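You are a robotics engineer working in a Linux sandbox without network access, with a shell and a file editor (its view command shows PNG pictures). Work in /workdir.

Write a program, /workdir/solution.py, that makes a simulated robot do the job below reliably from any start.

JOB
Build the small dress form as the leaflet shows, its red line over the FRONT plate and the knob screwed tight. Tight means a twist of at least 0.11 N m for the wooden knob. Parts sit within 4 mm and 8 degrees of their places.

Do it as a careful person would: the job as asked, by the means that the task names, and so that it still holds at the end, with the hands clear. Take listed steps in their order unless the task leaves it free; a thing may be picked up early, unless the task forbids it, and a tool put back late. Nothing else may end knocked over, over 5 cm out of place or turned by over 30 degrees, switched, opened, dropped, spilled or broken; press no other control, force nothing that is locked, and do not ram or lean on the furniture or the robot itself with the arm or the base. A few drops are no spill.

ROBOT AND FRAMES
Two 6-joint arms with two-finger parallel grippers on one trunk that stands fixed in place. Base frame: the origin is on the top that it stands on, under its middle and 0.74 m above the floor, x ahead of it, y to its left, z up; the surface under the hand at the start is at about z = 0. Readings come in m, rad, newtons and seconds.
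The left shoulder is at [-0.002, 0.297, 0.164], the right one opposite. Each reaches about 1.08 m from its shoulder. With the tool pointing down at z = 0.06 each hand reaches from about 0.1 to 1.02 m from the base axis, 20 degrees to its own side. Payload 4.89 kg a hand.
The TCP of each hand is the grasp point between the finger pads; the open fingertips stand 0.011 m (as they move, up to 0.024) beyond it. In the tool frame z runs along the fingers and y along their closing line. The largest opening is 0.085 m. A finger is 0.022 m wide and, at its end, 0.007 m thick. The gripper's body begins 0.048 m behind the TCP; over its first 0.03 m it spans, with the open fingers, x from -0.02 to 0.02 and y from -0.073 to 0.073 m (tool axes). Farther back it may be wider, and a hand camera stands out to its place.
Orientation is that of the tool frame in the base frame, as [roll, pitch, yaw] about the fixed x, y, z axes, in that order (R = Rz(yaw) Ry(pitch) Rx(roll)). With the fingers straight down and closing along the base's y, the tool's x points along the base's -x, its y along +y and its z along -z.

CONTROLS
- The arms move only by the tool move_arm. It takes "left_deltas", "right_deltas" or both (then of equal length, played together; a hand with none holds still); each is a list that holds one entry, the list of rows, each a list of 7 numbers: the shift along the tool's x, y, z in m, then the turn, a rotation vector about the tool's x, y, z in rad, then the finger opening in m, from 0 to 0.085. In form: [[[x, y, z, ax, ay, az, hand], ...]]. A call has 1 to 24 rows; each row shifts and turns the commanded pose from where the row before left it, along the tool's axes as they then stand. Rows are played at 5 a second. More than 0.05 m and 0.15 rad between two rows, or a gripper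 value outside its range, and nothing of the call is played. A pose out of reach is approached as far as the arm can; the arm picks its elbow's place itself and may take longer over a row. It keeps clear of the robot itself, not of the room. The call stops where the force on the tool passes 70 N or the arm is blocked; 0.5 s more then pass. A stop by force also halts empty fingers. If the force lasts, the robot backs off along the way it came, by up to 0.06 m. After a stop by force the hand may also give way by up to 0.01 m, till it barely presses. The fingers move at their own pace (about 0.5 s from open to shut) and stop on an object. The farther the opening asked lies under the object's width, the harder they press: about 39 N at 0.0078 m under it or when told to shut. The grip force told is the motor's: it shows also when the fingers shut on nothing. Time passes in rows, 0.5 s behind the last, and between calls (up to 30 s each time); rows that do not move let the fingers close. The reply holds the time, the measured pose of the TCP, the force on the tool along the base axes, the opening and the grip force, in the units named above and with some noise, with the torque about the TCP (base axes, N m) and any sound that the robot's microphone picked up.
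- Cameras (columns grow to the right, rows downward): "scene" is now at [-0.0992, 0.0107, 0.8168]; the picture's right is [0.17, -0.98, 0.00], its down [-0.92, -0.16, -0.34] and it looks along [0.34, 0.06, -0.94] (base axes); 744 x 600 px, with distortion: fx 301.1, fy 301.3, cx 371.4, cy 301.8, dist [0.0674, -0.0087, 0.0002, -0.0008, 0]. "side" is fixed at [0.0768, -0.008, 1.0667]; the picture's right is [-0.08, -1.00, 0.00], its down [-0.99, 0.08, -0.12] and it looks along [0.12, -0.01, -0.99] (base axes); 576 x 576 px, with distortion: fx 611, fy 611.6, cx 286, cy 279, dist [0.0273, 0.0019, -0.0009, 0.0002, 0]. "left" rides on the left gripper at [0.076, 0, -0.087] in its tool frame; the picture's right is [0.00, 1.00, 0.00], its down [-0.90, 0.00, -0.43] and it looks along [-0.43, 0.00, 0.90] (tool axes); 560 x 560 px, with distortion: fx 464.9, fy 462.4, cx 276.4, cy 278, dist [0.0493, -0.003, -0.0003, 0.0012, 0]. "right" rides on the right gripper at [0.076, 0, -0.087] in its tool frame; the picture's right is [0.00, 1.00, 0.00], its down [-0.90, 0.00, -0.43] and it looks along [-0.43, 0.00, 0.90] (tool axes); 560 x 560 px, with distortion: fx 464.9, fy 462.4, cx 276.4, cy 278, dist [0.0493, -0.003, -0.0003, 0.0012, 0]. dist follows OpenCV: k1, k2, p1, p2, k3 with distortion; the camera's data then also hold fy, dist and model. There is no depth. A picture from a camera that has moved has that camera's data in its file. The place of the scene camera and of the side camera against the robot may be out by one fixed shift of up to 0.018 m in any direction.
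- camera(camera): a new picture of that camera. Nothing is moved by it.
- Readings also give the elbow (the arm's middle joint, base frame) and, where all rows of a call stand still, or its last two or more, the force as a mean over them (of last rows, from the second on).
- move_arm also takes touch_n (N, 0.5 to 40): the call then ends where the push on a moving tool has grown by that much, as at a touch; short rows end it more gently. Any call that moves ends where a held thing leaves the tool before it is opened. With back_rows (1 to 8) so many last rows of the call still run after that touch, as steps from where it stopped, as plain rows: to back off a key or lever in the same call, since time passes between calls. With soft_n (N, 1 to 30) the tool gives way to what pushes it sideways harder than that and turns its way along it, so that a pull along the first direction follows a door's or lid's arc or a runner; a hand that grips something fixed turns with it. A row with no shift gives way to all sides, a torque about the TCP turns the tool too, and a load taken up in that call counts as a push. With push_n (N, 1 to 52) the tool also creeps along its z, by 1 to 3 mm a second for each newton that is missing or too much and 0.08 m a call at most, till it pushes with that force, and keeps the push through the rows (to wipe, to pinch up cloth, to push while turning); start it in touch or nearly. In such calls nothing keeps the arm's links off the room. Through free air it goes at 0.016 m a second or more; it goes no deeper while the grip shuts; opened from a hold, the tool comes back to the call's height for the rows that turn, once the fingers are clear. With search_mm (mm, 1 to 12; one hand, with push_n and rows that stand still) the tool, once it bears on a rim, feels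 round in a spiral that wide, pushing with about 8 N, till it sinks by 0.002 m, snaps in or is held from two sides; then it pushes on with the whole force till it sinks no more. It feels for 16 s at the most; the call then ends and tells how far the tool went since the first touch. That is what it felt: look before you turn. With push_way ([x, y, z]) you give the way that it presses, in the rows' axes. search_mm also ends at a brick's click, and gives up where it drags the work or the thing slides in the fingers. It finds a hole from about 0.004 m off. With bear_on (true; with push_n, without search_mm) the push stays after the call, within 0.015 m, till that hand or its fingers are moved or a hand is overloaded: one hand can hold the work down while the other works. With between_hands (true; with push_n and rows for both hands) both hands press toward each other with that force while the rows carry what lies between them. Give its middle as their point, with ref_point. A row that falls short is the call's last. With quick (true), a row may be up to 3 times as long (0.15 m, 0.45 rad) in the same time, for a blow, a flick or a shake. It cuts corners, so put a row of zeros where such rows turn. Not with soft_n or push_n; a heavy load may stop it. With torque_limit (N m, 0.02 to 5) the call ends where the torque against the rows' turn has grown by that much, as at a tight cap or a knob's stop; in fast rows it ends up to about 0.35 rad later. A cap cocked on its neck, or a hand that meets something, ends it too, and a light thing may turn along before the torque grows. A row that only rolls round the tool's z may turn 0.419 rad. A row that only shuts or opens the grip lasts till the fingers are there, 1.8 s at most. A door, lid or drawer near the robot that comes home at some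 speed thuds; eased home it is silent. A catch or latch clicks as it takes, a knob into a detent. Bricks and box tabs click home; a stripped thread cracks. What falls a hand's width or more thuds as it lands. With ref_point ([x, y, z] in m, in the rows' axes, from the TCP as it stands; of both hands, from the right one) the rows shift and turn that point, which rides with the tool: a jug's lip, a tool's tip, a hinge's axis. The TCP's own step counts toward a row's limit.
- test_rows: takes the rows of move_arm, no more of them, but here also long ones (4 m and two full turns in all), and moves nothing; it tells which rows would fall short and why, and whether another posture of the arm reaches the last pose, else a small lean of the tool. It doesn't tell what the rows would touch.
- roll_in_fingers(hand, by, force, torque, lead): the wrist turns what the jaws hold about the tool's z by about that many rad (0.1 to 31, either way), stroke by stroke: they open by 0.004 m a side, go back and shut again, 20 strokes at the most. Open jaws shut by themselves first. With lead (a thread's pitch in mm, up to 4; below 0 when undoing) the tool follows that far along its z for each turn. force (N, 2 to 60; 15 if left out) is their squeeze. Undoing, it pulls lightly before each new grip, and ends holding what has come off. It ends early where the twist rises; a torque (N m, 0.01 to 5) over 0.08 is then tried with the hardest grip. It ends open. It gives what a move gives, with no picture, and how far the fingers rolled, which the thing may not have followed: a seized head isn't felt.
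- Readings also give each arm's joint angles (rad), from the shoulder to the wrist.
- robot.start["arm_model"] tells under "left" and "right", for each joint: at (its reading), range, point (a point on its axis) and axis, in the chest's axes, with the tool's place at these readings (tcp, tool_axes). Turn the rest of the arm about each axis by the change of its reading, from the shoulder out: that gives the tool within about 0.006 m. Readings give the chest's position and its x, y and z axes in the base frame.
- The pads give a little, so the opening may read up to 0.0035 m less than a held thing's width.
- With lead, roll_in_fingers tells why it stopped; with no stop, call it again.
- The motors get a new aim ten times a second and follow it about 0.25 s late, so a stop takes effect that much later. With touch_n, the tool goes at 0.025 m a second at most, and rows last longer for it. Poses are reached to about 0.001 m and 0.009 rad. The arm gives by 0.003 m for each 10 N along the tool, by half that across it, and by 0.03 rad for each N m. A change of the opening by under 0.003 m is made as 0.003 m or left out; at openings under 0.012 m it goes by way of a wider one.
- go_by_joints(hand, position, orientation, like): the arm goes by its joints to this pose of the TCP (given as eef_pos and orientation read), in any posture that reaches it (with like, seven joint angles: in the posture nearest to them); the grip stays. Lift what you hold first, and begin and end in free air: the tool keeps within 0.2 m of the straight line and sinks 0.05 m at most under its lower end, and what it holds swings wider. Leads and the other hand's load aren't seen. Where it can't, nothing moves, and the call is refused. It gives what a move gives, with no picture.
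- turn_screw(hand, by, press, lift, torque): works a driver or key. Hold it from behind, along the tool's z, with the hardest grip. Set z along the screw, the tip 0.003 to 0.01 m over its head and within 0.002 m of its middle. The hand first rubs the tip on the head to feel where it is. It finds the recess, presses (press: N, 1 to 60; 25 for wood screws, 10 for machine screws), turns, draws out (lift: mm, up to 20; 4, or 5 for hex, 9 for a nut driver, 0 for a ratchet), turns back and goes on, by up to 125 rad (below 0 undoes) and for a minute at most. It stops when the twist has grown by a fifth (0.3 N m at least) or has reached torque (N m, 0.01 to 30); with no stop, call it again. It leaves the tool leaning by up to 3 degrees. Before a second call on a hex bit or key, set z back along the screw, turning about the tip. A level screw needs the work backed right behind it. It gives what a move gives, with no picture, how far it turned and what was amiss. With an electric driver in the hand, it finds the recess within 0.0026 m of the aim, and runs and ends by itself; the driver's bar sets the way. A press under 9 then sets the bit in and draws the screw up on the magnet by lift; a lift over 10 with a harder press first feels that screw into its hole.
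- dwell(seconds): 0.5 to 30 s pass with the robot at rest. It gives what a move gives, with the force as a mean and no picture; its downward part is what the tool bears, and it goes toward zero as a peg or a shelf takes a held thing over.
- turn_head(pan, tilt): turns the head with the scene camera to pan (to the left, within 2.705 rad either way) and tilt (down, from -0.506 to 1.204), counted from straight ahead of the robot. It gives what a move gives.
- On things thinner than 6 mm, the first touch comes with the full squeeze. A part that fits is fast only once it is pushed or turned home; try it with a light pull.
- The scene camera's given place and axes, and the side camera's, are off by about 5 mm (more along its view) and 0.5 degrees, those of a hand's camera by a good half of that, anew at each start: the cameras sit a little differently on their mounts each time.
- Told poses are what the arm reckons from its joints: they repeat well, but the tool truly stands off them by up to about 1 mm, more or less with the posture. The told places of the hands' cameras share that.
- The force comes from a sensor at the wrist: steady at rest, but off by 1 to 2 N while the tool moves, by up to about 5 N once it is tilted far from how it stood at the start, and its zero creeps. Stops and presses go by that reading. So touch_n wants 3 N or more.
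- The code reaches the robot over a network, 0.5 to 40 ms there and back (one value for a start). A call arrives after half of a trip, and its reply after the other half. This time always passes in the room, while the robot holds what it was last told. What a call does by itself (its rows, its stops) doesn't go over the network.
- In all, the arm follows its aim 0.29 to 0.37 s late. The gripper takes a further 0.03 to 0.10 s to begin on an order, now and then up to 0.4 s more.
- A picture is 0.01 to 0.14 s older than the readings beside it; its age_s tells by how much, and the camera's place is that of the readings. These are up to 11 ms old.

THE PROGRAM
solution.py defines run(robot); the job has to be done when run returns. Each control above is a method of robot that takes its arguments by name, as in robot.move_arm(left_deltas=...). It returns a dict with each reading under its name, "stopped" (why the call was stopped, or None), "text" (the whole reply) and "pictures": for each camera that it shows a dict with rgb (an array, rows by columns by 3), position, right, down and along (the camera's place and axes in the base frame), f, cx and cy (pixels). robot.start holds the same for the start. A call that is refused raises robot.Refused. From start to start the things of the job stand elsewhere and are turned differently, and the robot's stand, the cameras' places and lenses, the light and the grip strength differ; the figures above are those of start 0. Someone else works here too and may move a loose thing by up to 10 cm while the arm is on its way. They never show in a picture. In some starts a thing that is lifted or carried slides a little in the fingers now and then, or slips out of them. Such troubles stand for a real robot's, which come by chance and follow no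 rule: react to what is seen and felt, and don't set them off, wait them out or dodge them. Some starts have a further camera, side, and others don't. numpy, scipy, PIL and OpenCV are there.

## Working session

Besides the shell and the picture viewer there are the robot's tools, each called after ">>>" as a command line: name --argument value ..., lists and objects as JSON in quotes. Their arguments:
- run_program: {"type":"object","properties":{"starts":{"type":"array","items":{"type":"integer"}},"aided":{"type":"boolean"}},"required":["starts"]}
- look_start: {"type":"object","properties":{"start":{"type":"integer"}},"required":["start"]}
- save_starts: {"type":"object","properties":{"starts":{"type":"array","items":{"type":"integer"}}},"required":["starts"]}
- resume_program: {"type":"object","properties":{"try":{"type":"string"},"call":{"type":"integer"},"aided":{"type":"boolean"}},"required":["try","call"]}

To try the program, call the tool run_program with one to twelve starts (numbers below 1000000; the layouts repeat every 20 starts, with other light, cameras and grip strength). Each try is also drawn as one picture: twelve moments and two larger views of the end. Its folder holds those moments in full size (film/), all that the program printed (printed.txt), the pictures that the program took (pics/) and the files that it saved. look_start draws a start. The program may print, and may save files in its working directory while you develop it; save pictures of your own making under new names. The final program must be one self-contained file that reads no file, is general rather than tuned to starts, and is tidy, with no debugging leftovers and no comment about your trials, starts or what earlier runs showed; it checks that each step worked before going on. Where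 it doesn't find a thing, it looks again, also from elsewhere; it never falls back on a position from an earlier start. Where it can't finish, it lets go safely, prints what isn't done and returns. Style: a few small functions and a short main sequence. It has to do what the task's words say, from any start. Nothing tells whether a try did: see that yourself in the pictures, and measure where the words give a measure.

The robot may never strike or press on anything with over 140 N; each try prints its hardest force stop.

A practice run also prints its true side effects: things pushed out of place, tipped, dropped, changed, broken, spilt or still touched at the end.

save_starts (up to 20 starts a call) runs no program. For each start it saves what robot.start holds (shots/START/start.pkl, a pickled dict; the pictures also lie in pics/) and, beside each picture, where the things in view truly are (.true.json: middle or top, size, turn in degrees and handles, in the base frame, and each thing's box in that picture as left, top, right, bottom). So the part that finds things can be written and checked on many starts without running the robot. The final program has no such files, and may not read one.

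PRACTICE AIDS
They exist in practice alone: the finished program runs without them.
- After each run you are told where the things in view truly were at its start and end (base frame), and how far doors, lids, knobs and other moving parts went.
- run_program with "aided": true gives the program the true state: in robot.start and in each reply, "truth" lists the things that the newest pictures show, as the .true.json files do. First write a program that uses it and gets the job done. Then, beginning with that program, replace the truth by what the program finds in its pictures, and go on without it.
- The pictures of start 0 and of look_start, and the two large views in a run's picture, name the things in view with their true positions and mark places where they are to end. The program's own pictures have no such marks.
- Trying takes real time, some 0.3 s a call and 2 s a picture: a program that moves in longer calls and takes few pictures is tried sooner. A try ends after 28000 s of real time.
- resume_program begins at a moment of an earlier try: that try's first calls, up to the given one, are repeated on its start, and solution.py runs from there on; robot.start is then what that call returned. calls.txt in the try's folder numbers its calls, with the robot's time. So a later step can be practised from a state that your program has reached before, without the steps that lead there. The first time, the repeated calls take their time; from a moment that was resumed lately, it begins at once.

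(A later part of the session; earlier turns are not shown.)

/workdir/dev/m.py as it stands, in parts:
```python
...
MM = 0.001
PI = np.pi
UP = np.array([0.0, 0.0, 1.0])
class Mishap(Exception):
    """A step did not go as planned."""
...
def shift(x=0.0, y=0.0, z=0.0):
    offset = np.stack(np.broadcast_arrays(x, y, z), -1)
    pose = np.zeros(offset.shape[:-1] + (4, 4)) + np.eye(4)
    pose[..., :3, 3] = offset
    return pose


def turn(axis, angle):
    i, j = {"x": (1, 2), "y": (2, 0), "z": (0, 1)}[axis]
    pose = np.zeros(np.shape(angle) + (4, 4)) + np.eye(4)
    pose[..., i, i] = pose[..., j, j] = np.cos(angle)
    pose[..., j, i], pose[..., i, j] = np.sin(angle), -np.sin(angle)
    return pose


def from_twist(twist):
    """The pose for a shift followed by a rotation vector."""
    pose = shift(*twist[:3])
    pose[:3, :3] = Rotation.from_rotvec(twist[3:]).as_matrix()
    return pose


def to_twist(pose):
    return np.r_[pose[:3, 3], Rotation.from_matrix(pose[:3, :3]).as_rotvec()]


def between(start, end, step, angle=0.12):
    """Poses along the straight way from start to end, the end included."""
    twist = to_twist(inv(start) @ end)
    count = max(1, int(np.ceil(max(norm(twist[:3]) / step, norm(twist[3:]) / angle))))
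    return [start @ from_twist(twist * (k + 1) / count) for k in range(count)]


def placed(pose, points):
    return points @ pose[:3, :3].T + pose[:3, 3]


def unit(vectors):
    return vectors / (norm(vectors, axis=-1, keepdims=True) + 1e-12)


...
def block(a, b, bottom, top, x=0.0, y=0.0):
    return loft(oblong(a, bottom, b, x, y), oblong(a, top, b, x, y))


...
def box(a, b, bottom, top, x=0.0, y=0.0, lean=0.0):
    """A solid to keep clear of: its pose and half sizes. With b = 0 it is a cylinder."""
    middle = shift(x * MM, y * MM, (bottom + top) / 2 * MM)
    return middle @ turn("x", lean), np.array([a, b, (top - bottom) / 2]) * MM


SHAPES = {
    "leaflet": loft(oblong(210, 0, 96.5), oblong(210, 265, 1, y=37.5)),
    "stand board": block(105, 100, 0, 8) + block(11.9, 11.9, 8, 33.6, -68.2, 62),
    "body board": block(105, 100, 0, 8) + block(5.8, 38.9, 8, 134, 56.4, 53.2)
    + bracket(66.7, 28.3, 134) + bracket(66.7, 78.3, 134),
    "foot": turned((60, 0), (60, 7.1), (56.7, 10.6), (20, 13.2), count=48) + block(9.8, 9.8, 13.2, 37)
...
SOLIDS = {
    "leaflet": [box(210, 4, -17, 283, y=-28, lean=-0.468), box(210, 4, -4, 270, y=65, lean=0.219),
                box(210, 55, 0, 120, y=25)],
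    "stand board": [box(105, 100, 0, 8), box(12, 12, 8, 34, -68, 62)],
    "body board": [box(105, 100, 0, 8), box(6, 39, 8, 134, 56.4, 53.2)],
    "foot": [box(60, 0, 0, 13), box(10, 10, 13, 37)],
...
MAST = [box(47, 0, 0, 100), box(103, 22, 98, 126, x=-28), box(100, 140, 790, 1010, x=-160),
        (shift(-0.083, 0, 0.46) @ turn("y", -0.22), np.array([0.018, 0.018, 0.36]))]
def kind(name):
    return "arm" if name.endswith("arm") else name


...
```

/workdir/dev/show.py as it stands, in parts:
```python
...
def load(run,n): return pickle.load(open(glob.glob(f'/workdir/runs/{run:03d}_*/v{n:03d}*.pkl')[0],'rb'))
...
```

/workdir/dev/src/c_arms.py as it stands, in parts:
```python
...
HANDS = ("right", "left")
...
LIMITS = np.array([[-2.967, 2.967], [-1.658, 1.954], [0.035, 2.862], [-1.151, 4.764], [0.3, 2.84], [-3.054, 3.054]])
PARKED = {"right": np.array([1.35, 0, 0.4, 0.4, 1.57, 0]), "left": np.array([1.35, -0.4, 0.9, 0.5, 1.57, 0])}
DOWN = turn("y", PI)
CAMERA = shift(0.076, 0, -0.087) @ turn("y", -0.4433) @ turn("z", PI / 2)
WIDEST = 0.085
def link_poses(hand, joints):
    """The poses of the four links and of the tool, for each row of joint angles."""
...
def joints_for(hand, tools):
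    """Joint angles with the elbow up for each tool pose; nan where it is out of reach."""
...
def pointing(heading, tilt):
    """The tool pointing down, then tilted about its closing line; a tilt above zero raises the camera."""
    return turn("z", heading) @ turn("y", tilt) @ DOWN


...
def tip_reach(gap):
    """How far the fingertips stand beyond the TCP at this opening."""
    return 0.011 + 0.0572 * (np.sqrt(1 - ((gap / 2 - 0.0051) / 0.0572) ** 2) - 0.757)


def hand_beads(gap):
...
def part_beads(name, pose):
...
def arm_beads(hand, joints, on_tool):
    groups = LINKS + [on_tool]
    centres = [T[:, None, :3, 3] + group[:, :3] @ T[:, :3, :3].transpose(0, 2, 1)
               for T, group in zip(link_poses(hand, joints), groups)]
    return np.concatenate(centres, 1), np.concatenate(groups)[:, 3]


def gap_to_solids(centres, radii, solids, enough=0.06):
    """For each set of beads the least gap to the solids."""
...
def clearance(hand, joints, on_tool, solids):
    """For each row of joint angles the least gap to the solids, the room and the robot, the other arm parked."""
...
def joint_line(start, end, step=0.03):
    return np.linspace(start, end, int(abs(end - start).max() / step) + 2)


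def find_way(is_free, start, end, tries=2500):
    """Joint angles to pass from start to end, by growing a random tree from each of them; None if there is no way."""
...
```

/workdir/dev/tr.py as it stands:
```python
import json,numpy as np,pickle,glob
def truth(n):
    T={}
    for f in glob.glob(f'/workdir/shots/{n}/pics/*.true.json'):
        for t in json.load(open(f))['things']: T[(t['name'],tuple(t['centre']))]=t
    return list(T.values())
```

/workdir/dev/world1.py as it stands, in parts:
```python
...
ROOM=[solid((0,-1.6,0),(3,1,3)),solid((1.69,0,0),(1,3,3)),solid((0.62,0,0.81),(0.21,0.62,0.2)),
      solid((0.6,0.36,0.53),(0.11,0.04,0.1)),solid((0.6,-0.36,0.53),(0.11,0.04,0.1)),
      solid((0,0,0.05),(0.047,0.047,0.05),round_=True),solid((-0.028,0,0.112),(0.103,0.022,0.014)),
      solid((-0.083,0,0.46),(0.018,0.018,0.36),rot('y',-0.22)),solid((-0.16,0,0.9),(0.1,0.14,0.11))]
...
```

```bash
cd /workdir/dev/src && sed -i 's/"right": np.array(\[1.35, 0, 0.4, 0.4, 1.57, 0\]), "left": np.array(\[1.35, -0.4, 0.9, 0.5, 1.57, 0\])}/"right": np.array([1.5, -0.08, 0.32, 0.24, 1.57, 0]), "left": np.array([1.4, -0.4, 0.9, 0.5, 1.57, 0])}/' c_arms.py && cat > d_vision.py <<'E'
# ----------------------------------------------------------------------------------------------------------- seeing

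class View:
    """A picture, the pose of its camera and the faces that stand in its way, by name."""

    def __init__(self, picture, pose, screens):
        self.picture, self.pose, self.screens = picture, pose, screens
        self.image = picture["rgb"].astype(np.float32)

    def project(self, points):
        lens = self.picture
        x, y, z = np.moveaxis((points - self.pose[:3, 3]) @ self.pose[:3, :3], -1, 0)
        x, y = x / np.maximum(z, 1e-3), y / np.maximum(z, 1e-3)
        k1, k2, p1, p2 = lens["dist"][:4]
        r2 = np.minimum(x * x + y * y, 4)
        k = 1 + k1 * r2 + k2 * r2 * r2
        return np.stack([lens["cx"] + lens["f"] * (x * k + 2 * p1 * x * y + p2 * (r2 + 2 * x * x)),
                         lens["cy"] + lens["fy"] * (y * k + 2 * p2 * x * y + p1 * (r2 + 2 * y * y))], -1)

    def shows(self, pixels):
        return ((pixels > 4) & (pixels < np.array(self.image.shape[1::-1]) - 5)).all(-1)

    def across(self, points, directions):
        """The pixels of points on edges, and the directions across these edges in the picture."""
        pixels = self.project(points)
        return pixels, unit(self.project(points + 1e-4 * directions) - pixels)[:, ::-1] * [-1, 1]


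def finger_faces(gap):
    tip, y = tip_reach(gap) / MM, gap / 2 / MM
    boxes = [(13, 6, tip - 40, tip + 2, y + 4.5), (20, 18, -80, tip - 33, y + 16), (10, 5, tip - 40, tip - 8, y + 12)]
    return np.concatenate([block(*size, y=side * middle).faces for *size, middle in boxes for side in (-1, 1)])


def is_hidden(points, eye, faces):
    rays, corners = points - eye, faces - eye
    normals = np.cross(corners[:, 1] - corners[:, 0], corners[:, 2] - corners[:, 0])
    levels = (normals * corners[:, 0]).sum(1)
    sides = np.cross(corners, np.roll(corners, -1, 1))
    middle = rays.mean(0)
    near = (levels < 0) & (sides @ middle < norm(sides, axis=2) * norm(rays - middle, axis=1).max()).all(1)
    hit = (rays * (1 - 0.003 / norm(rays, axis=1, keepdims=True))) @ normals[near].T < levels[near]
    for side in range(3):
        hit &= rays @ sides[near, side].T <= 0
    return hit.any(1)


def outline(view, name, pose, spacing=4.0):
    """Points on those edges of a thing that the view should show, and the edges' directions, in the thing's frame."""
    shape, eye = SHAPES[kind(name)], view.pose[:3, 3]
    to_eye = unit(placed(inv(pose), eye) - shape.edges[:, :2].mean(1))
    facing = (shape.edges[:, 2:] * to_eye[:, None]).sum(2)
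    ends = shape.edges[(facing.prod(1) < 0) | (shape.sharp & (facing.max(1) > 0.15)), :2]
    lengths = norm(np.diff(view.project(placed(pose, ends)), axis=1)[:, 0], axis=1)
    run = np.r_[0, np.cumsum(np.minimum(lengths, 1500))]
    index, share = np.divmod(np.interp(np.arange(spacing / 2, run[-1], spacing), run, np.arange(len(run))), 1)
    start, end = ends[index.astype(int)].transpose(1, 0, 2)
    points = start + share[:, None] * (end - start)
    keep = view.shows(view.project(placed(pose, points)))
    if keep.any():
        screens = [placed(pose, shape.faces)] + [faces for other, faces in view.screens.items() if other != name]
        keep[keep] = ~is_hidden(placed(pose, points[keep]), eye, np.concatenate(screens))
    return points[keep], unit(end - start)[keep]


def nearest_edges(view, pixels, across, reach):
    """How far across each pixel the nearest clear edge lies, and its strength from 0 to 1."""
    steps = np.arange(-reach - 1.5, reach + 1.6, 0.5)
    line = pixels[:, None] + steps[:, None] * across[:, None]
    colours = np.mean([cv2.remap(view.image, np.float32(line + across[:, None, ::-1] * [side, -side]), None,
                                 cv2.INTER_CUBIC, borderMode=cv2.BORDER_REPLICATE) for side in (-1.5, 0, 1.5)], 0)
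    change = colours[:, 3:] + colours[:, 2:-1] - colours[:, 1:-2] - colours[:, :-3]
    size, contrast = norm(change, axis=2), norm(change / (colours[:, 2:-1] + colours[:, 1:-2] + 60), axis=2)
    before, here, after, offsets = size[:, :-2], size[:, 1:-1], size[:, 2:], steps[3:-2] - 0.25
    strength = np.minimum(contrast[:, 1:-1] / 0.15, 1) * (here >= before) * (here > after)
    best = np.argmax(strength * np.exp(-0.7 * (offsets / reach) ** 2), 1)
    before, here, after, strength = (a[np.arange(len(best)), best] for a in (before, here, after, strength))
    return offsets[best] + 0.25 * np.clip((before - after) / (before - 2 * here + after - 1e-6), -1, 1), strength


def match_edges(view, name, pose, reach):
    """Outline points, the pixels of the edges found near them, the directions across and the strengths."""
    points, directions = outline(view, name, pose)
    if len(points) < 8:
        return np.zeros((0, 3)), np.zeros((0, 2)), np.zeros((0, 2)), np.zeros(0)
    pixels, across = view.across(placed(pose, points), directions @ pose[:3, :3].T)
    offsets, strength = nearest_edges(view, pixels, across, reach)
    return points, pixels + offsets[:, None] * across, across, strength


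def support(views, name, pose):
    """The share of the thing's outline that lies on edges in the views."""
    strength = np.concatenate([match_edges(view, name, pose, 1.5)[3] for view in views])
    return strength.sum() / (len(strength) + 10)


def fit(views, name, pose, slack, reaches=(10, 6, 4, 2.5, 2), pivot=None, camera_slack=np.zeros(6)):
    """Moves a pose till the thing's outline lies on the edges in the views; gives it and the camera's correction.

    The slack tells how far it is expected to shift along and turn about the axes of the pivot (its own, if none).
    """
    pivot = pose if pivot is None else pivot
    scale = np.r_[slack, camera_slack]
    freedoms = np.diag(scale)[scale > 0]

    def poses_at(x):
        twists = x @ freedoms
        return pivot @ from_twist(twists[:6]) @ inv(pivot) @ pose, from_twist(twists[6:])

    def as_told(x):
        thing, correction = poses_at(x)
        return [view.pose @ inv(view.pose @ correction) @ thing for view in views]

    def misses(x):
        return np.concatenate([((view.project(placed(thing, points)) - pixels) * across).sum(1)
                               for view, thing, (points, pixels, across, _) in zip(views, as_told(x), matches)])

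    x = np.zeros(len(freedoms))
    for reach in reaches:
        matches = [match_edges(view, name, thing, reach) for view, thing in zip(views, as_told(x))]
        trust = np.concatenate([match[3] for match in matches]) ** 2
        trust *= 100 * len(views) / (len(trust) + 100)
        miss, step = misses(x), 0 * x
        slopes = np.array([(misses(x + 0.01 * axis) - miss) / 0.01 for axis in np.eye(len(x))])
        for k in range(8):
            weights = trust / (1 + ((miss + step @ slopes) / (reach * max(0.25, 0.7 ** k))) ** 2)
            step = -np.linalg.solve(slopes * weights @ slopes.T + np.eye(len(x)), slopes * weights @ miss + x)
        x = x + step
    return poses_at(x)


E
cat > e_rig.py <<'E'
# ------------------------------------------------------------------------------------- the robot and what it knows

class Rig:
    """The working hand, the known poses of the things, and the part in the hand with its pose in the tool frame."""

    def __init__(self, robot):
        self.robot, self.now, self.hand = robot, robot.start, HANDS[0]
        self.openings = dict.fromkeys(HANDS, WIDEST)
        self.corrections = dict.fromkeys(HANDS, np.eye(4))
        self.poses, self.held, self.done = {}, {}, []

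    def reading(self, name):
        return np.array(self.now[f"{self.hand}_{name}"])

    @property
    def joints(self):
        return np.delete(self.reading("joint angles"), 2)

    @property
    def tool(self):
        pose = shift(*self.reading("eef_pos"))
        pose[:3, :3] = Rotation.from_euler("xyz", self.reading("orientation")).as_matrix()
        return pose

    def solids(self, without=()):
        return [(pose @ place, size) for name, pose in self.poses.items() if name not in without
                for place, size in SOLIDS[kind(name)]]

    def play(self, poses, **options):
        """Takes the tool through the poses, five a second; tells why it stopped short, if it did."""
        rows = [[*to_twist(inv(a) @ b).tolist(), self.openings[self.hand]] for a, b in zip([self.tool] + poses, poses)]
        for first in range(0, len(rows), 24):
            self.now = self.robot.move_arm(**{f"{self.hand}_deltas": [rows[first:first + 24]]}, **options)
            if self.now["stopped"]:
                log("stop", self.now["stopped"][:110], self.reading("force"))
                return self.now["stopped"]
        return None

    def slide(self, goal, step=0.015):
        """Goes straight to the goal and comes to rest."""
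        if self.play(between(self.tool, goal, step) + [goal]):
            raise Mishap("the hand was stopped on its way")

    def feel(self, goal, step=0.001, force=5):
        """Goes straight toward the goal; tells whether a touch ended that."""
        return bool(self.play(between(self.tool, goal, step, 0.02), touch_n=force))

    def set_opening(self, opening):
        if opening != self.openings[self.hand]:
            self.openings[self.hand] = float(opening)
            self.play([self.tool] * 2)

    def travel(self, goal, solids=None):
        """Goes to these joint angles by a way that is clear of everything known."""
        start, solids = self.joints, self.solids() if solids is None else solids
        on_tool = np.concatenate([hand_beads(self.reading("finger_gap"))]
                                 + [part_beads(name, pose) for name, pose in self.held.items()])
        at_ends = clearance(self.hand, [start, goal], on_tool, solids)

        def is_free(joints):
            near_ends = at_ends - 0.002 + 0.05 * abs(joints[:, None] - [start, goal]).max(2)
            return (clearance(self.hand, joints, on_tool, solids) > np.minimum(near_ends.min(1), 0.018)).all()

        way = find_way(is_free, start, goal) if at_ends[1] > 0 else None
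        log("travel", self.hand, goal, at_ends, way and len(way))
        if way is None:
            raise Mishap("no free way for the arm")
        joints = np.concatenate([joint_line(a, b, 0.004) for a, b in zip(way, way[1:])])
        tools = link_poses(self.hand, joints)[-1]
        turns = Rotation.from_matrix(tools[:-1, :3, :3].transpose(0, 2, 1) @ tools[1:, :3, :3]).magnitude()
        times = np.max([norm(np.diff(tools[:, :3, 3], axis=0), axis=1) / 0.035, turns / 0.125,
                        abs(np.diff(joints, axis=0)).max(1) / 0.125], 0).cumsum()
        stopped = self.play(list(tools[1:][np.diff(np.floor(times), prepend=0) > 0]) + [tools[-1]] * 3)
        if stopped or abs(self.joints - goal).max() > 0.08:
            raise Mishap("the arm did not get where it was sent")

    def reach(self, tool):
        self.travel(joints_for(self.hand, tool)[0])

    def use(self, hand):
        if hand != self.hand:
            self.travel(PARKED[self.hand])
            self.hand = hand

    def snap(self):
        picture = self.robot.camera(camera=self.hand)["pictures"][self.hand]
        pose = shift(*picture["position"])
        pose[:3, :3] = Rotation.from_matrix(np.c_[picture["right"], picture["down"], picture["along"]]).as_matrix()
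        things = {**self.poses, **{name: self.tool @ in_tool for name, in_tool in self.held.items()}}
        screens = {name: placed(at, SHAPES[kind(name)].faces) for name, at in things.items()}
        screens["fingers"] = placed(self.tool, finger_faces(self.reading("finger_gap")))
        return View(picture, pose @ self.corrections[self.hand], screens)

    def vantage(self, hand, point, distance, headings=np.radians(range(0, 360, 20)), tilts=(0.44, 0.2, -0.05, 0.7)):
        """The cost and the joint angles of the handiest pose from which a hand's camera has the point in sight."""
        headings, tilts = (a.ravel() for a in np.meshgrid(headings, tilts))
        cameras = pointing(headings, tilts) @ CAMERA
        cameras[:, :3, 3] = point - distance * cameras[:, :3, 2]
        joints = joints_for(hand, cameras @ inv(CAMERA))
        room = clearance(hand, joints, hand_beads(WIDEST), self.solids())
        sight = point - cameras[:, None, :3, 2] * np.linspace(0.06, distance, 12)[:, None]
        clear = (room > 0.016) & (gap_to_solids(sight, np.zeros(12), self.solids() + MAST) > 0.015)
        start = self.joints if hand == self.hand else PARKED[hand]
        costs = abs(joints - start).max(1) + 2 * abs(tilts - tilts[0]) - 30 * np.minimum(room, 0.04)
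        costs = np.where(clear, costs + 3 * (hand != self.hand), np.inf)
        return costs.min(), joints[costs.argmin()]

    def look_at(self, point, distance=0.18, hands=HANDS, **choice):
        """A view of the point from about that far, or None if there is no room for one."""
        for extra in (0, 0.06, 0.14):
            offers = {hand: self.vantage(hand, point, distance + extra, **choice) for hand in hands}
            hand = min(offers, key=lambda h: offers[h][0])
            if offers[hand][0] < np.inf:
                self.use(hand)
                self.set_opening(WIDEST)
                self.travel(offers[hand][1])
                return self.snap()
        return None


E
cat > f_job.py <<'E'
# ---------------------------------------------------------------------------------------------------------- the job

@dataclass
class Part:
    base: str           # what it goes onto
    seat: float         # its height there, in mm
    depth: float        # how far it slides to get there
    width: float        # between the fingers
    lowest: float       # how far down on it the fingers come
    headings: tuple     # of the tool in its frame, in degrees
    tilts: tuple        # of the tool, the best first
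    turns: int = 4      # in how many ways it fits


ROUND = tuple(range(0, 360, 15))
PARTS = {
    "pole": Part("foot", 13, 24, 10, 100, (0, 90, 180, 270), (-35, -45)),
    "dish": Part("pole", 24, 222, 58, -1, ROUND, (-35, -45)),
    "column": Part("pole", 29, 217, 28, 14, ROUND, (-35, -45)),
    "hip": Part("pole", 71, 175, 53.6, 5, (0, 180), (-35, -45, -28), 1),
    "waist": Part("pole", 121, 125, 42.8, 7, (0, 180), (-35, -45, -28), 1),
    "bust": Part("pole", 149, 97, 25, 64.5, ROUND, (0, -12), 1),
    "neck plate": Part("pole", 225, 21, 30, 2, ROUND, (0, -12)),
    "knob": Part("pole", 235, 11, 27, 6, ROUND, (0,), 6),
    "arm": Part("bust", 56.3, 12, 21, -28, (0, 180), (0, 15, -15, 30, -30), 2),
}
STEPS = ("pole", "dish", "column", "hip", "waist", "bust", "neck plate", "knob", "first arm", "second arm")
ON_TABLE = np.array([4 * MM, 4 * MM, 0.5 * MM, 0.004, 0.004, 0.06])
IN_HAND = np.array([2 * MM, 1 * MM, 2 * MM, 0.01, 0.03, 0.015])
WOBBLE = np.array([1.5 * MM, 1.5 * MM, 0.7 * MM, 0.008, 0.008, 0.01])
BACK, LIFT, HOVER = 0.05, 0.045, 0.08


def grips(part):
    """The poses of the tool in the part's frame by which it can be held, and what each costs."""
    headings, tilts = (np.radians(a).ravel() for a in np.meshgrid(part.headings, part.tilts))
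    pads = part.lowest * MM + 0.011 * abs(np.sin(tilts)) + 0.009 * np.cos(tilts)
    tools = shift(z=pads) @ pointing(headings, tilts) @ shift(z=0.009 - tip_reach(part.width * MM))
    return tools, np.repeat(np.arange(len(part.tilts)), len(part.headings))


def seats(rig, name):
    """The poses, in the frame of its base, in which the part may end."""
    part = PARTS[kind(name)]
    poses = turn("z", np.arange(part.turns) * 2 * PI / part.turns) @ shift(z=part.seat * MM)
    if kind(name) == "arm":
        taken = [inv(rig.poses["bust"]) @ rig.poses[other] for other in rig.done if kind(other) == "arm"]
        return [pose for pose in poses @ shift(x=58.4 * MM) if all(pose[0, 3] * other[0, 3] < 0 for other in taken)]
    return poses


def room_for(rig, hand, name, tools, rise):
    """For each tool pose the room that the arm has in coming there from behind and in rising from it."""
    on_tool = hand_beads(PARTS[kind(name)].width * MM + 0.016)
    on_tool[on_tool[:, 3] < 0.005, 3] -= 0.01
    stations = [tools @ shift(z=-BACK), tools] + [shift(z=z) @ tools for z in np.linspace(0, rise, 4)[1:]]
    joints = joints_for(hand, np.stack(stations, 1)).reshape(len(tools), -1, 6)
    room = np.zeros(len(tools))
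    for i in np.nonzero(abs(np.diff(joints, axis=1)).max((1, 2)) < 0.7)[0]:
        gaps = clearance(hand, joints[i], on_tool, rig.solids(without=[name]))
        room[i] = (gaps.min() > 0.01) * np.minimum(gaps, 0.03).mean()
    return room


def plan(rig, name):
    """The hand, the grip and the seat that leave the most room both in taking the part and in putting it on."""
    part, options = PARTS[kind(name)], []
    tools, costs = grips(part)
    for hand in HANDS:
        taking = room_for(rig, hand, name, rig.poses[name] @ tools, LIFT)
        good = taking > 0
        for seat in seats(rig, name) if good.any() else ():
            putting = room_for(rig, hand, name, rig.poses[part.base] @ seat @ tools[good], part.depth * MM + HOVER)
            merits = taking[good] + putting - 0.002 * costs[good] + 0.004 * (hand == rig.hand)
            options += [(merit, hand, grip, seat) for merit, grip, room in zip(merits, tools[good], putting) if room]
    log("plan", name, len(options), options and max(o[0] for o in options))
    if not options:
        raise Mishap("no grip suits")
    return max(options, key=lambda option: option[0])[1:]


def refit(rig, views, name, slack=ON_TABLE):
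    pose = fit(views, name, rig.poses[name], slack)[0]
    log("refit", name, to_twist(inv(rig.poses[name]) @ pose) * 1000, support(views, name, pose))
    rig.poses[name] = pose


def refit_in_hand(rig, view, name):
    pose = fit([view], name, rig.tool @ rig.held[name], IN_HAND, (16, 10, 6, 4, 2.5, 2), rig.tool)[0]
    log("in hand", name, to_twist(inv(rig.tool @ rig.held[name]) @ pose) * 1000, support([view], name, pose))
    rig.held[name] = inv(rig.tool) @ pose
    view.screens[name] = placed(pose, SHAPES[kind(name)].faces)


def top_of(rig, name):
    faces = SHAPES[kind(name)].faces
    return placed(rig.poses[name], UP * faces[..., 2].max())


def calibrate(rig, hand):
    """Finds how the hand's camera sits on its mount, from views of the foot from several sides."""
    views = []
    for side, tilt in zip(range(0, 360, 90), (0.4, -0.15, 0.4, -0.15)):
        headings = np.radians(range(side, side + 90, 10))
        views.append(rig.look_at(top_of(rig, "foot"), 0.16, [hand], headings=headings, tilts=(tilt, 0.1, 0.7)))
    views = [view for view in views if view]
    rig.poses["foot"], rig.corrections[hand] = fit(views, "foot", rig.poses["foot"], ON_TABLE * [1, 1, 0, 0, 0, 1],
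                                                   (16, 12, 8, 5, 3, 2), camera_slack=[3 * MM] * 3 + [0.006] * 3)
    log("calibrate", hand, len(views), to_twist(rig.corrections[hand]) * 1000, to_twist(rig.poses["foot"]) * 1000)


def take(rig, name, hand, grip):
    width = PARTS[kind(name)].width * MM
    rig.use(hand)
    rig.set_opening(min(width + 0.016, WIDEST))
    rig.reach(rig.poses[name] @ grip @ shift(z=-BACK))
    refit(rig, [rig.snap()], name, ON_TABLE / 3)
    rig.slide(rig.poses[name] @ grip @ shift(z=-0.03))
    if rig.feel(rig.poses[name] @ grip, 0.003):
        raise Mishap("the fingers met something")
    rig.set_opening(max(width - 0.012, 0))
    log("gap", rig.reading("finger_gap"), rig.reading("grasp_force"), rig.reading("force"))
    if abs(rig.reading("finger_gap") - width) > 0.005:
        raise Mishap("the fingers missed it")
    rig.held[name] = inv(rig.tool) @ rig.poses.pop(name)
    if rig.feel(shift(z=LIFT) @ rig.tool, 0.004, 20):
        raise Mishap("it did not come free")
    log("lifted", rig.reading("finger_gap"), rig.reading("force"))


def put_on(rig, name, seat):
    part = PARTS[kind(name)]
    depth = part.depth * MM

    def tool_at(height, x=0.0, y=0.0):
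        return rig.poses[part.base] @ seat @ shift(x, y, height) @ inv(rig.held[name])

    def height():
        return (inv(rig.poses[part.base] @ seat) @ rig.tool @ rig.held[name])[:3, 3]

    rig.reach(tool_at(depth + HOVER))
    views = [rig.snap()]
    refit_in_hand(rig, views[0], name)
    rig.slide(tool_at(depth + 0.015))
    views.append(rig.snap())
    refit_in_hand(rig, views[1], name)
    refit(rig, views, part.base, WOBBLE if part.base != "foot" else ON_TABLE / 2)
    for x, y in [(0, 0), (1, 0), (-1, 0), (0, 1), (0, -1), (1, 1), (-1, -1), (1, -1), (-1, 1)]:
        rig.slide(tool_at(depth + 0.004, x * MM, y * MM))
        log("try", x, y, height() * 1000)
        touched = rig.feel(tool_at(max(depth - 0.018, 0.003), x * MM, y * MM), force=8)
        log("  ->", touched, height() * 1000, rig.reading("force"))
        if not touched or name == "knob":
            break
    else:
        raise Mishap("it would not go on")
    if name == "knob":
        rig.snap()
        for _ in range(3):
            rig.now = rig.robot.roll_in_fingers(hand=rig.hand, by=20, force=30, torque=0.15, lead=1.25)
            log(rig.now["text"][-500:], height() * 1000)
            if rig.now["stopped"]:
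                break
    else:
        rig.feel(tool_at(0.003), 0.004, 12)
        log("down", height() * 1000, rig.reading("force"))
        touched = rig.feel(tool_at(-0.006), force=8)
        log("seat", touched, height() * 1000, rig.reading("force"))
    rig.poses[name] = rig.poses[part.base] @ seat
    rig.held.clear()
    rig.set_opening(min(part.width * MM + 0.016, WIDEST))
    rig.slide(rig.tool @ shift(z=-BACK))
    refit(rig, [rig.snap()], name, WOBBLE)
    rig.done.append(name)


def run(robot):
    rig = Rig(robot)
    survey(rig)
    for name in STEPS:
        log("=====", name, rig.now["time"])
        refit(rig, [rig.look_at(top_of(rig, name))], name)
        hand, grip, seat = plan(rig, name)
        take(rig, name, hand, grip)
        put_on(rig, name, seat)
    rig.travel(PARKED[rig.hand])
E
cd ..; cat > aid.py <<'E'

# ---- dev hooks
import pickle,time
np.set_printoptions(precision=3,suppress=True,linewidth=220)
def log(*a):
    f=lambda x: ('%.3f'%x if isinstance(x,(float,np.floating)) else np.array2string(x,precision=1 if abs(x).max()>4 else 3) if isinstance(x,np.ndarray) and x.ndim and x.size else x)
    print(*map(f,a),flush=True)
NAMES={'iron foot':'foot','square pole':'pole','pin dish':'dish','wooden column':'column','hip piece':'hip','waist piece':'waist','bust piece':'bust','neck plate':'neck plate','wooden knob':'knob','dress form leaflet':'leaflet','body parts board':'body board','stand parts board':'stand board','arm':'first arm'}
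def true_poses(things):
    out={}
    for t in things['things'] if isinstance(things,dict) else things:
        if t['name'] not in NAMES: continue
        n=NAMES[t['name']]; n='second arm' if n in out else n
        T=shift(*t['centre'])@turn('z',np.radians(t['yaw']))
        if kind(n)=='arm': T=T@turn('y',np.radians(t['tilt']))@shift(.0033,0,.061)
        else: T=T@turn('x',-np.radians(t['tilt']))@shift(0,{'hip':-.0023,'bust':.0034}.get(n,0),-t['size'][2]/2)
        out[n]=T
    return out
_snap=Rig.snap; COUNT=[0]
def snap(self):
    cam=self.robot.camera; box={}
    class Spy:
        def camera(s,**k): box['r']=cam(**k); return box['r']
    robot,self.robot=self.robot,Spy(); v=_snap(self); self.robot=robot; COUNT[0]+=1
    pic={k:x for k,x in v.picture.items() if k!='rgb'}; pic['png']=cv2.imencode('.png',v.picture['rgb'])[1]
    pickle.dump(dict(picture=pic,pose=v.pose,tool=self.tool,gap=self.reading('finger_gap'),hand=self.hand,poses=dict(self.poses),held=dict(self.held),done=list(self.done),truth=box['r'].get('truth'),corr=dict(self.corrections),time=self.now['time']),open('v%03d.pkl'%COUNT[0],'wb'))
    log('snap',COUNT[0],self.now['time']); return v
Rig.snap=snap
E
cat > aid_survey.py <<'E'
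def survey(rig):
    rig.poses=true_poses(rig.robot.camera(camera='scene')['truth'])
    for hand in HANDS:
        rig.hand=hand; T=rig.tool
        if T[2,3]<0.29: rig.slide(shift(z=0.295-T[2,3])@T)
        rig.travel(PARKED[hand])
    rig.poses.update(true_poses(rig.robot.camera(camera='scene')['truth']))
    P=rig.poses
    if 'stand board' not in P: P['stand board']=P['dish']@shift(-.0347,-.0451,-.014)
    if 'body board' not in P: P['body board']=P['hip']@shift(.052,.0525,-.008)
    for n,(x,y,z) in {'pole':(-68,62,8),'column':(-68,-50,8),'neck plate':(0,-55,8),'knob':(66,-55,8)}.items(): P.setdefault(n,P['stand board']@shift(x*MM,y*MM,z*MM))
    for n,(x,y,z) in {'waist':(52,-52,8)}.items(): P.setdefault(n,P['body board']@shift(x*MM,y*MM,z*MM))
    for n,y in(('first arm',78.3),('second arm',28.3)): P[n]=P['body board']@shift(.0833,y*MM,.142)@turn('y',.062)
    log(list(P))
    for hand in ('left','right'): calibrate(rig,hand)
E
cat > mk.sh <<'E'
#!/bin/bash
cd /workdir/dev; cat src/?_*.py > m.py; cat aid.py >> m.py; cat m.py "$@" > ../solution.py
E
./mk.sh aid_survey.py
cat > tplan.py <<'E'
import sys,time,pickle
from m import *
import m
from tr import truth
m.log=lambda *a:None
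def setup(n):
    class R: start=pickle.load(open(f'../shots/{n}/start.pkl','rb'))
    rig=Rig(R); P=rig.poses=true_poses(truth(n))
    P['stand board']=P['dish']@shift(-.0347,-.0451,-.014)
    if 'body board' not in P: P['body board']=P['hip']@shift(.052,.0525,-.008)
    for k,(x,y,z) in {'pole':(-68,62,8),'column':(-68,-50,8),'neck plate':(0,-55,8),'knob':(66,-55,8)}.items(): P.setdefault(k,P['stand board']@shift(x*MM,y*MM,z*MM))
    P.setdefault('waist',P['body board']@shift(.052,-.052,.008))
    for k,y in(('first arm',78.3),('second arm',28.3)): P[k]=P['body board']@shift(.0833,y*MM,.142)@turn('y',.062)
    return rig
if __name__=='__main__':
  for n in map(int,sys.argv[1:]):
    rig=setup(n); out=[]; t=time.time()
    for name in STEPS:
        part=PARTS[kind(name)]
        try:
            hand,grip,seat=plan(rig,name); rig.hand=hand; T=rig.poses[name]@grip
            out.append('%s %s%d/%d'%(name[:5],hand[0],np.degrees(np.arctan2(T[0,1],-T[1,1])*-1+PI)%360,np.degrees(np.arcsin(grip[2,0]))))
        except Mishap: seat=seats(rig,name)[0]; out.append(name[:5]+' XXXX')
        rig.poses[name]=rig.poses[part.base]@seat; rig.done.append(name)
    print(n,' | '.join(out),'%.0fs'%(time.time()-t),flush=True)
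E
(python3 tplan.py 0 1 2 3 4 5 6 7 8 9 & python3 tplan.py 10 11 12 13 14 15 16 17 18 19; wait)
```

```text
0 pole r180/-35 | dish r14/-35 | colum l270/-35 | hip l266/-28 | waist XXXX | bust XXXX | neck  l285/-12 | knob l270/0 | first l87/14 | secon l87/0 2s
10 pole r179/-35 | dish r13/-35 | colum r209/-45 | hip l270/-28 | waist r87/-35 | bust r179/-12 | neck  r299/0 | knob l58/0 | first l87/14 | secon l87/0 3s
1 pole r182/-35 | dish r16/-35 | colum l287/-35 | hip XXXX | waist r96/-35 | bust r187/-12 | neck  r287/0 | knob l167/0 | first l96/14 | secon l96/0 2s
11 pole r180/-35 | dish r89/-35 | colum l270/-35 | hip XXXX | waist r91/-35 | bust r182/-12 | neck  r30/0 | knob l285/0 | first l91/14 | secon l91/0 3s
2 pole r180/-35 | dish r14/-35 | colum r225/-35 | hip XXXX | waist r95/-35 | bust r186/-12 | neck  r210/0 | knob l285/0 | first l95/14 | secon l95/0 2s
3 pole r182/-35 | dish r167/-35 | colum l272/-35 | hip XXXX | waist r90/-45 | bust r181/-12 | neck  r302/0 | knob l31/0 | first l90/14 | secon l90/0 2s
12 pole r180/-35 | dish r14/-35 | colum r225/-35 | hip XXXX | waist XXXX | bust r178/-12 | neck  r14/-12 | knob l270/0 | first l88/14 | secon l88/0 3s
4 pole r180/-35 | dish r135/-35 | colum r225/-35 | hip XXXX | waist r86/-45 | bust r179/-12 | neck  r149/0 | knob l120/0 | first l87/14 | secon l87/0 3s
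13 pole r180/-35 | dish r14/-35 | colum l270/-35 | hip XXXX | waist l63/-35 | bust l61/0 | neck  l270/-12 | knob l30/0 | first r63/14 | secon l63/0 3s
5 pole r266/-35 | dish r145/-35 | colum l266/-35 | hip XXXX | waist r86/-45 | bust r176/-12 | neck  r145/0 | knob l56/0 | first l84/14 | secon l84/0 2s
6 pole r180/-35 | dish r14/-35 | colum l270/-35 | hip XXXX | waist XXXX | bust l90/0 | neck  l285/-12 | knob l120/0 | first l90/14 | secon l90/0 2s
14 pole r180/-35 | dish r165/-35 | colum r225/-35 | hip XXXX | waist XXXX | bust r178/-12 | neck  r30/0 | knob l74/0 | first l87/14 | secon l87/0 3s
7 pole r180/-35 | dish r14/-35 | colum l270/-35 | hip XXXX | waist XXXX | bust l346/0 | neck  l285/-12 | knob l210/0 | first l76/14 | secon l76/0 2s
15 pole r180/-35 | dish l239/-35 | colum l270/-35 | hip XXXX | waist r96/-45 | bust r186/-12 | neck  r135/0 | knob l285/0 | first l96/14 | secon l96/0 2s
8 pole r184/-35 | dish r169/-35 | colum l274/-35 | hip XXXX | waist XXXX | bust l96/0 | neck  l258/-12 | knob l18/0 | first XXXX | secon l96/0 2s
16 pole r182/-35 | dish r151/-35 | colum l272/-35 | hip XXXX | waist r68/-45 | bust r161/-12 | neck  r302/0 | knob l77/0 | first l68/14 | secon l68/0 2s
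9 pole r183/-35 | dish r153/-35 | colum l273/-35 | hip l269/-28 | waist r88/-35 | bust r269/0 | neck  r243/0 | knob l138/0 | first l88/14 | secon l88/0 2s
17 pole r180/-35 | dish r14/-35 | colum l270/-35 | hip l269/-28 | waist XXXX | bust l88/0 | neck  l270/-12 | knob l285/0 | first l88/14 | secon l269/0 2s
18 pole r182/-35 | dish r151/-35 | colum l272/-35 | hip XXXX | waist r92/-35 | bust r108/-12 | neck  r242/0 | knob l77/0 | first l92/14 | secon l273/0 2s
19 pole r180/-35 | dish r89/-35 | colum r194/-35 | hip l281/-28 | waist XXXX | bust l101/0 | neck  l270/-12 | knob l59/0 | first l101/14 | secon l101/0 2s
```

```bash
cd /workdir/dev; cat > t2.py <<'E'
from tplan import *
def detail(rig,hand,name,tool,rise):
    on_tool=hand_beads(PARTS[kind(name)].width*MM+0.016); on_tool[on_tool[:,3]<0.005,3]-=0.01
    st=[tool@shift(z=-BACK),tool]+[shift(z=z)@tool for z in np.linspace(0,rise,4)[1:]]
    q=joints_for(hand,np.array(st))
    if np.isnan(q).any(): return 'ik'
    if abs(np.diff(q,axis=0)).max()>.7: return 'jump'
    base=clearance(hand,q,on_tool,[]).min(); c,r=arm_beads(hand,q,on_tool); res={'robot':base}
    if abs(gap_to_solids(c[:,5:],r[5:],MAST).min()-.008-base)<1e-6: res={'mast':base}
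    if abs(gap_to_solids(c[:,5:],r[5:],ROOM).min()-base)<1e-6: res={'room':base}
    for k in rig.poses:
        if k!=name: res[k]=gap_to_solids(c[:,5:],r[5:],rig.solids([j for j in rig.poses if j!=k])).min()
    k=min(res,key=res.get); return 'OK' if res[k]>.01 else '%s%d'%(k[:5],res[k]*1000)
if __name__=='__main__':
  for n in map(int,sys.argv[1:]):
    rig=setup(n)
    for name in STEPS[:5]:
        part=PARTS[name]; seat=seats(rig,name)[0]
        if name in('hip','waist'):
          for hand in HANDS:
            for hd in(0,180):
              row=[]
              for tilt,off in((-12,20),(-20,14),(-28,6),(-35,0),(-50,0),(65,0),(50,-12)):
                t=np.radians(tilt); pads=part.lowest*MM+.011*abs(np.sin(t))+.009*np.cos(t)
                g=turn('z',np.radians(hd))@shift(x=-off*MM,z=pads)@pointing(0,t)@shift(z=.009-tip_reach(part.width*MM))
                row.append('%8s/%-8s'%(detail(rig,hand,name,rig.poses[name]@g,LIFT),detail(rig,hand,name,rig.poses['pole']@seat@g,part.depth*MM+HOVER)))
              print(n,name[:3],hand[0],'%3d'%hd,*row)
        rig.poses[name]=rig.poses[part.base]@seat; rig.done.append(name)
E
python3 t2.py 2 6 7 8 13
```

```text
2 hip r   0    mast1/mast-1     mast-1/mast-2     mast-3/mast-3    pole-11/mast-3    mast-15/mast-5         ik/ik             ik/ik      
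2 hip r 180       ik/room-4         ik/room-16        ik/room-23        ik/room-25        ik/ik        pole-34/mast-6    mast-16/mast-4  
2 hip l   0  pole-17/mast-1     mast-1/mast-2     mast-3/mast-3    pole-11/mast-3    mast-15/ik       robot-109/OK       robot-76/OK      
2 hip l 180       OK/pole2      robot8/OK         robot0/mast9     robot-7/mast7    robot-68/ik        knob-28/ik        mast-16/ik      
2 wai r   0  room-78/pole6     room-53/OK        room-22/OK             OK/OK         pole-9/OK             ik/ik             ik/room-2  
2 wai r 180       ik/room-5         ik/room-16        ik/room-23        ik/room-25        ik/room-10    hip-22/OK        pole-12/OK      
2 wai l   0       OK/pole6      pole-9/OK        pole-35/OK        pole-33/OK        mast-55/robot-3        ik/OK             ik/OK      
2 wai l 180 robot-78/pole6    robot-81/OK       robot-90/OK       robot-84/OK             ik/ik         hip-51/ik        mast-55/ik      
6 hip r   0    room1/ik          mast1/ik        mast-18/ik        mast-24/ik        mast-15/ik             ik/ik             ik/ik      
6 hip r 180       ik/room-7         ik/room-28        ik/room-44        ik/room-56        ik/ik        mast-41/OK        mast-24/OK      
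6 hip l   0  pole-32/pole2     pole-14/OK        mast-18/OK        mast-24/OK        mast-19/OK             ik/mast-16  robot-86/mast-11 
6 hip l 180   robot3/pole2    robot-11/mast3    robot-20/mast4    robot-27/mast4          ik/mast-6    mast-41/OK        mast-24/OK      
6 wai r   0       ik/ik        room-77/ik        room-48/ik        room-15/ik             OK/ik             ik/ik             ik/ik      
6 wai r 180       ik/room-7         ik/room-28        ik/room-45        ik/room-57        ik/room-79   mast-23/OK             OK/OK      
6 wai l   0       OK/pole6     pole-10/OK        pole-30/OK        pole-36/OK        mast-55/OK             ik/robot-3        ik/OK      
6 wai l 180 robot-88/pole6    robot-90/OK       robot-91/OK       robot-91/OK             ik/OK         hip-50/OK        mast-59/OK      
7 hip r   0   mast-6/pole2     mast-21/OK        mast-24/OK        mast-31/OK        mast-60/OK             ik/ik             ik/OK      
7 hip r 180       ik/pole2          ik/OK             ik/room8          ik/room6          ik/OK        mast-62/robot5    mast-44/OK      
7 hip l   0  pole-35/pole2     mast-30/OK        mast-35/OK        mast-41/OK        mast-60/ik             ik/OK       robot-60/OK      
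7 hip l 180       ik/pole2          ik/OK             ik/OK             ik/OK             ik/ik             ik/ik             ik/ik      
7 wai r   0       ik/pole6     room-88/OK        room-54/OK        room-18/OK        mast-16/OK             ik/jump           ik/OK      
7 wai r 180       ik/pole6          ik/OK             ik/room7          ik/room5          ik/OK        mast-46/robot5    mast-22/OK      
7 wai l   0       OK/pole6      pole-2/OK        pole-18/OK        pole-34/OK        mast-61/ik             ik/OK             ik/OK      
7 wai l 180       ik/pole6          ik/OK             ik/OK             ik/OK             ik/ik             ik/ik             ik/ik      
8 hip r   0    pole5/mast1      pole-3/mast1     pole-12/mast0     pole-25/mast0     pole-24/mast-5         ik/ik             ik/ik      
8 hip r 180       ik/room-10        ik/room-19        ik/room-21        ik/room-18        ik/ik        pole-35/mast-11   pole-24/mast-6  
8 hip l   0  pole-20/mast1      pole-3/mast1     pole-12/mast0     pole-25/mast0     pole-24/ik             ik/OK       robot-85/OK      
8 hip l 180   robot6/pole2     robot-8/OK       robot-17/OK       robot-24/OK       robot-78/ik        pole-22/ik        pole-24/ik      
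8 wai r   0       ik/pole6     room-53/OK        room-28/OK          room0/OK        pole-29/OK             ik/ik             ik/OK      
8 wai r 180       ik/room-12        ik/room-20        ik/room-21        ik/room-18        ik/OK         hip-39/OK        pole-34/OK      
8 wai l   0       OK/pole6      pole-5/OK        pole-39/OK        pole-36/OK         hip-43/robot9         ik/OK             ik/OK      
8 wai l 180 robot-88/pole6    robot-91/OK       robot-92/OK       robot-92/OK             ik/ik         hip-52/ik         hip-43/robot0  
13 hip r   0       OK/ik             OK/ik             OK/ik             OK/ik          pole0/ik        room-41/ik         room-4/ik      
13 hip r 180       OK/room-13        OK/room-34        OK/room-50    body 8/room-62  waist-16/ik       robot-21/OK         pole-6/OK      
13 hip l   0       OK/pole2          OK/OK         pole-5/OK        pole-20/OK        pole-37/OK             ik/mast-10        ik/mast-6  
13 hip l 180       ik/mast1          ik/mast1          ik/mast1          ik/mast2          ik/mast-7         ik/OK             ik/OK      
13 wai r   0       ik/ik             ik/ik             ik/ik             ik/ik             ik/ik       room-123/ik        room-82/ik      
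13 wai r 180   secon3/room-13    secon4/room-34     room3/room-51   room-18/room-63   room-73/room-85  robot-26/OK        robot-1/OK      
13 wai l   0       OK/pole6          OK/OK             OK/OK             OK/OK          hip-9/OK             ik/robot0         ik/OK      
13 wai l 180       ik/pole6          ik/OK             ik/OK             ik/OK             ik/OK             ik/OK             ik/OK      
```

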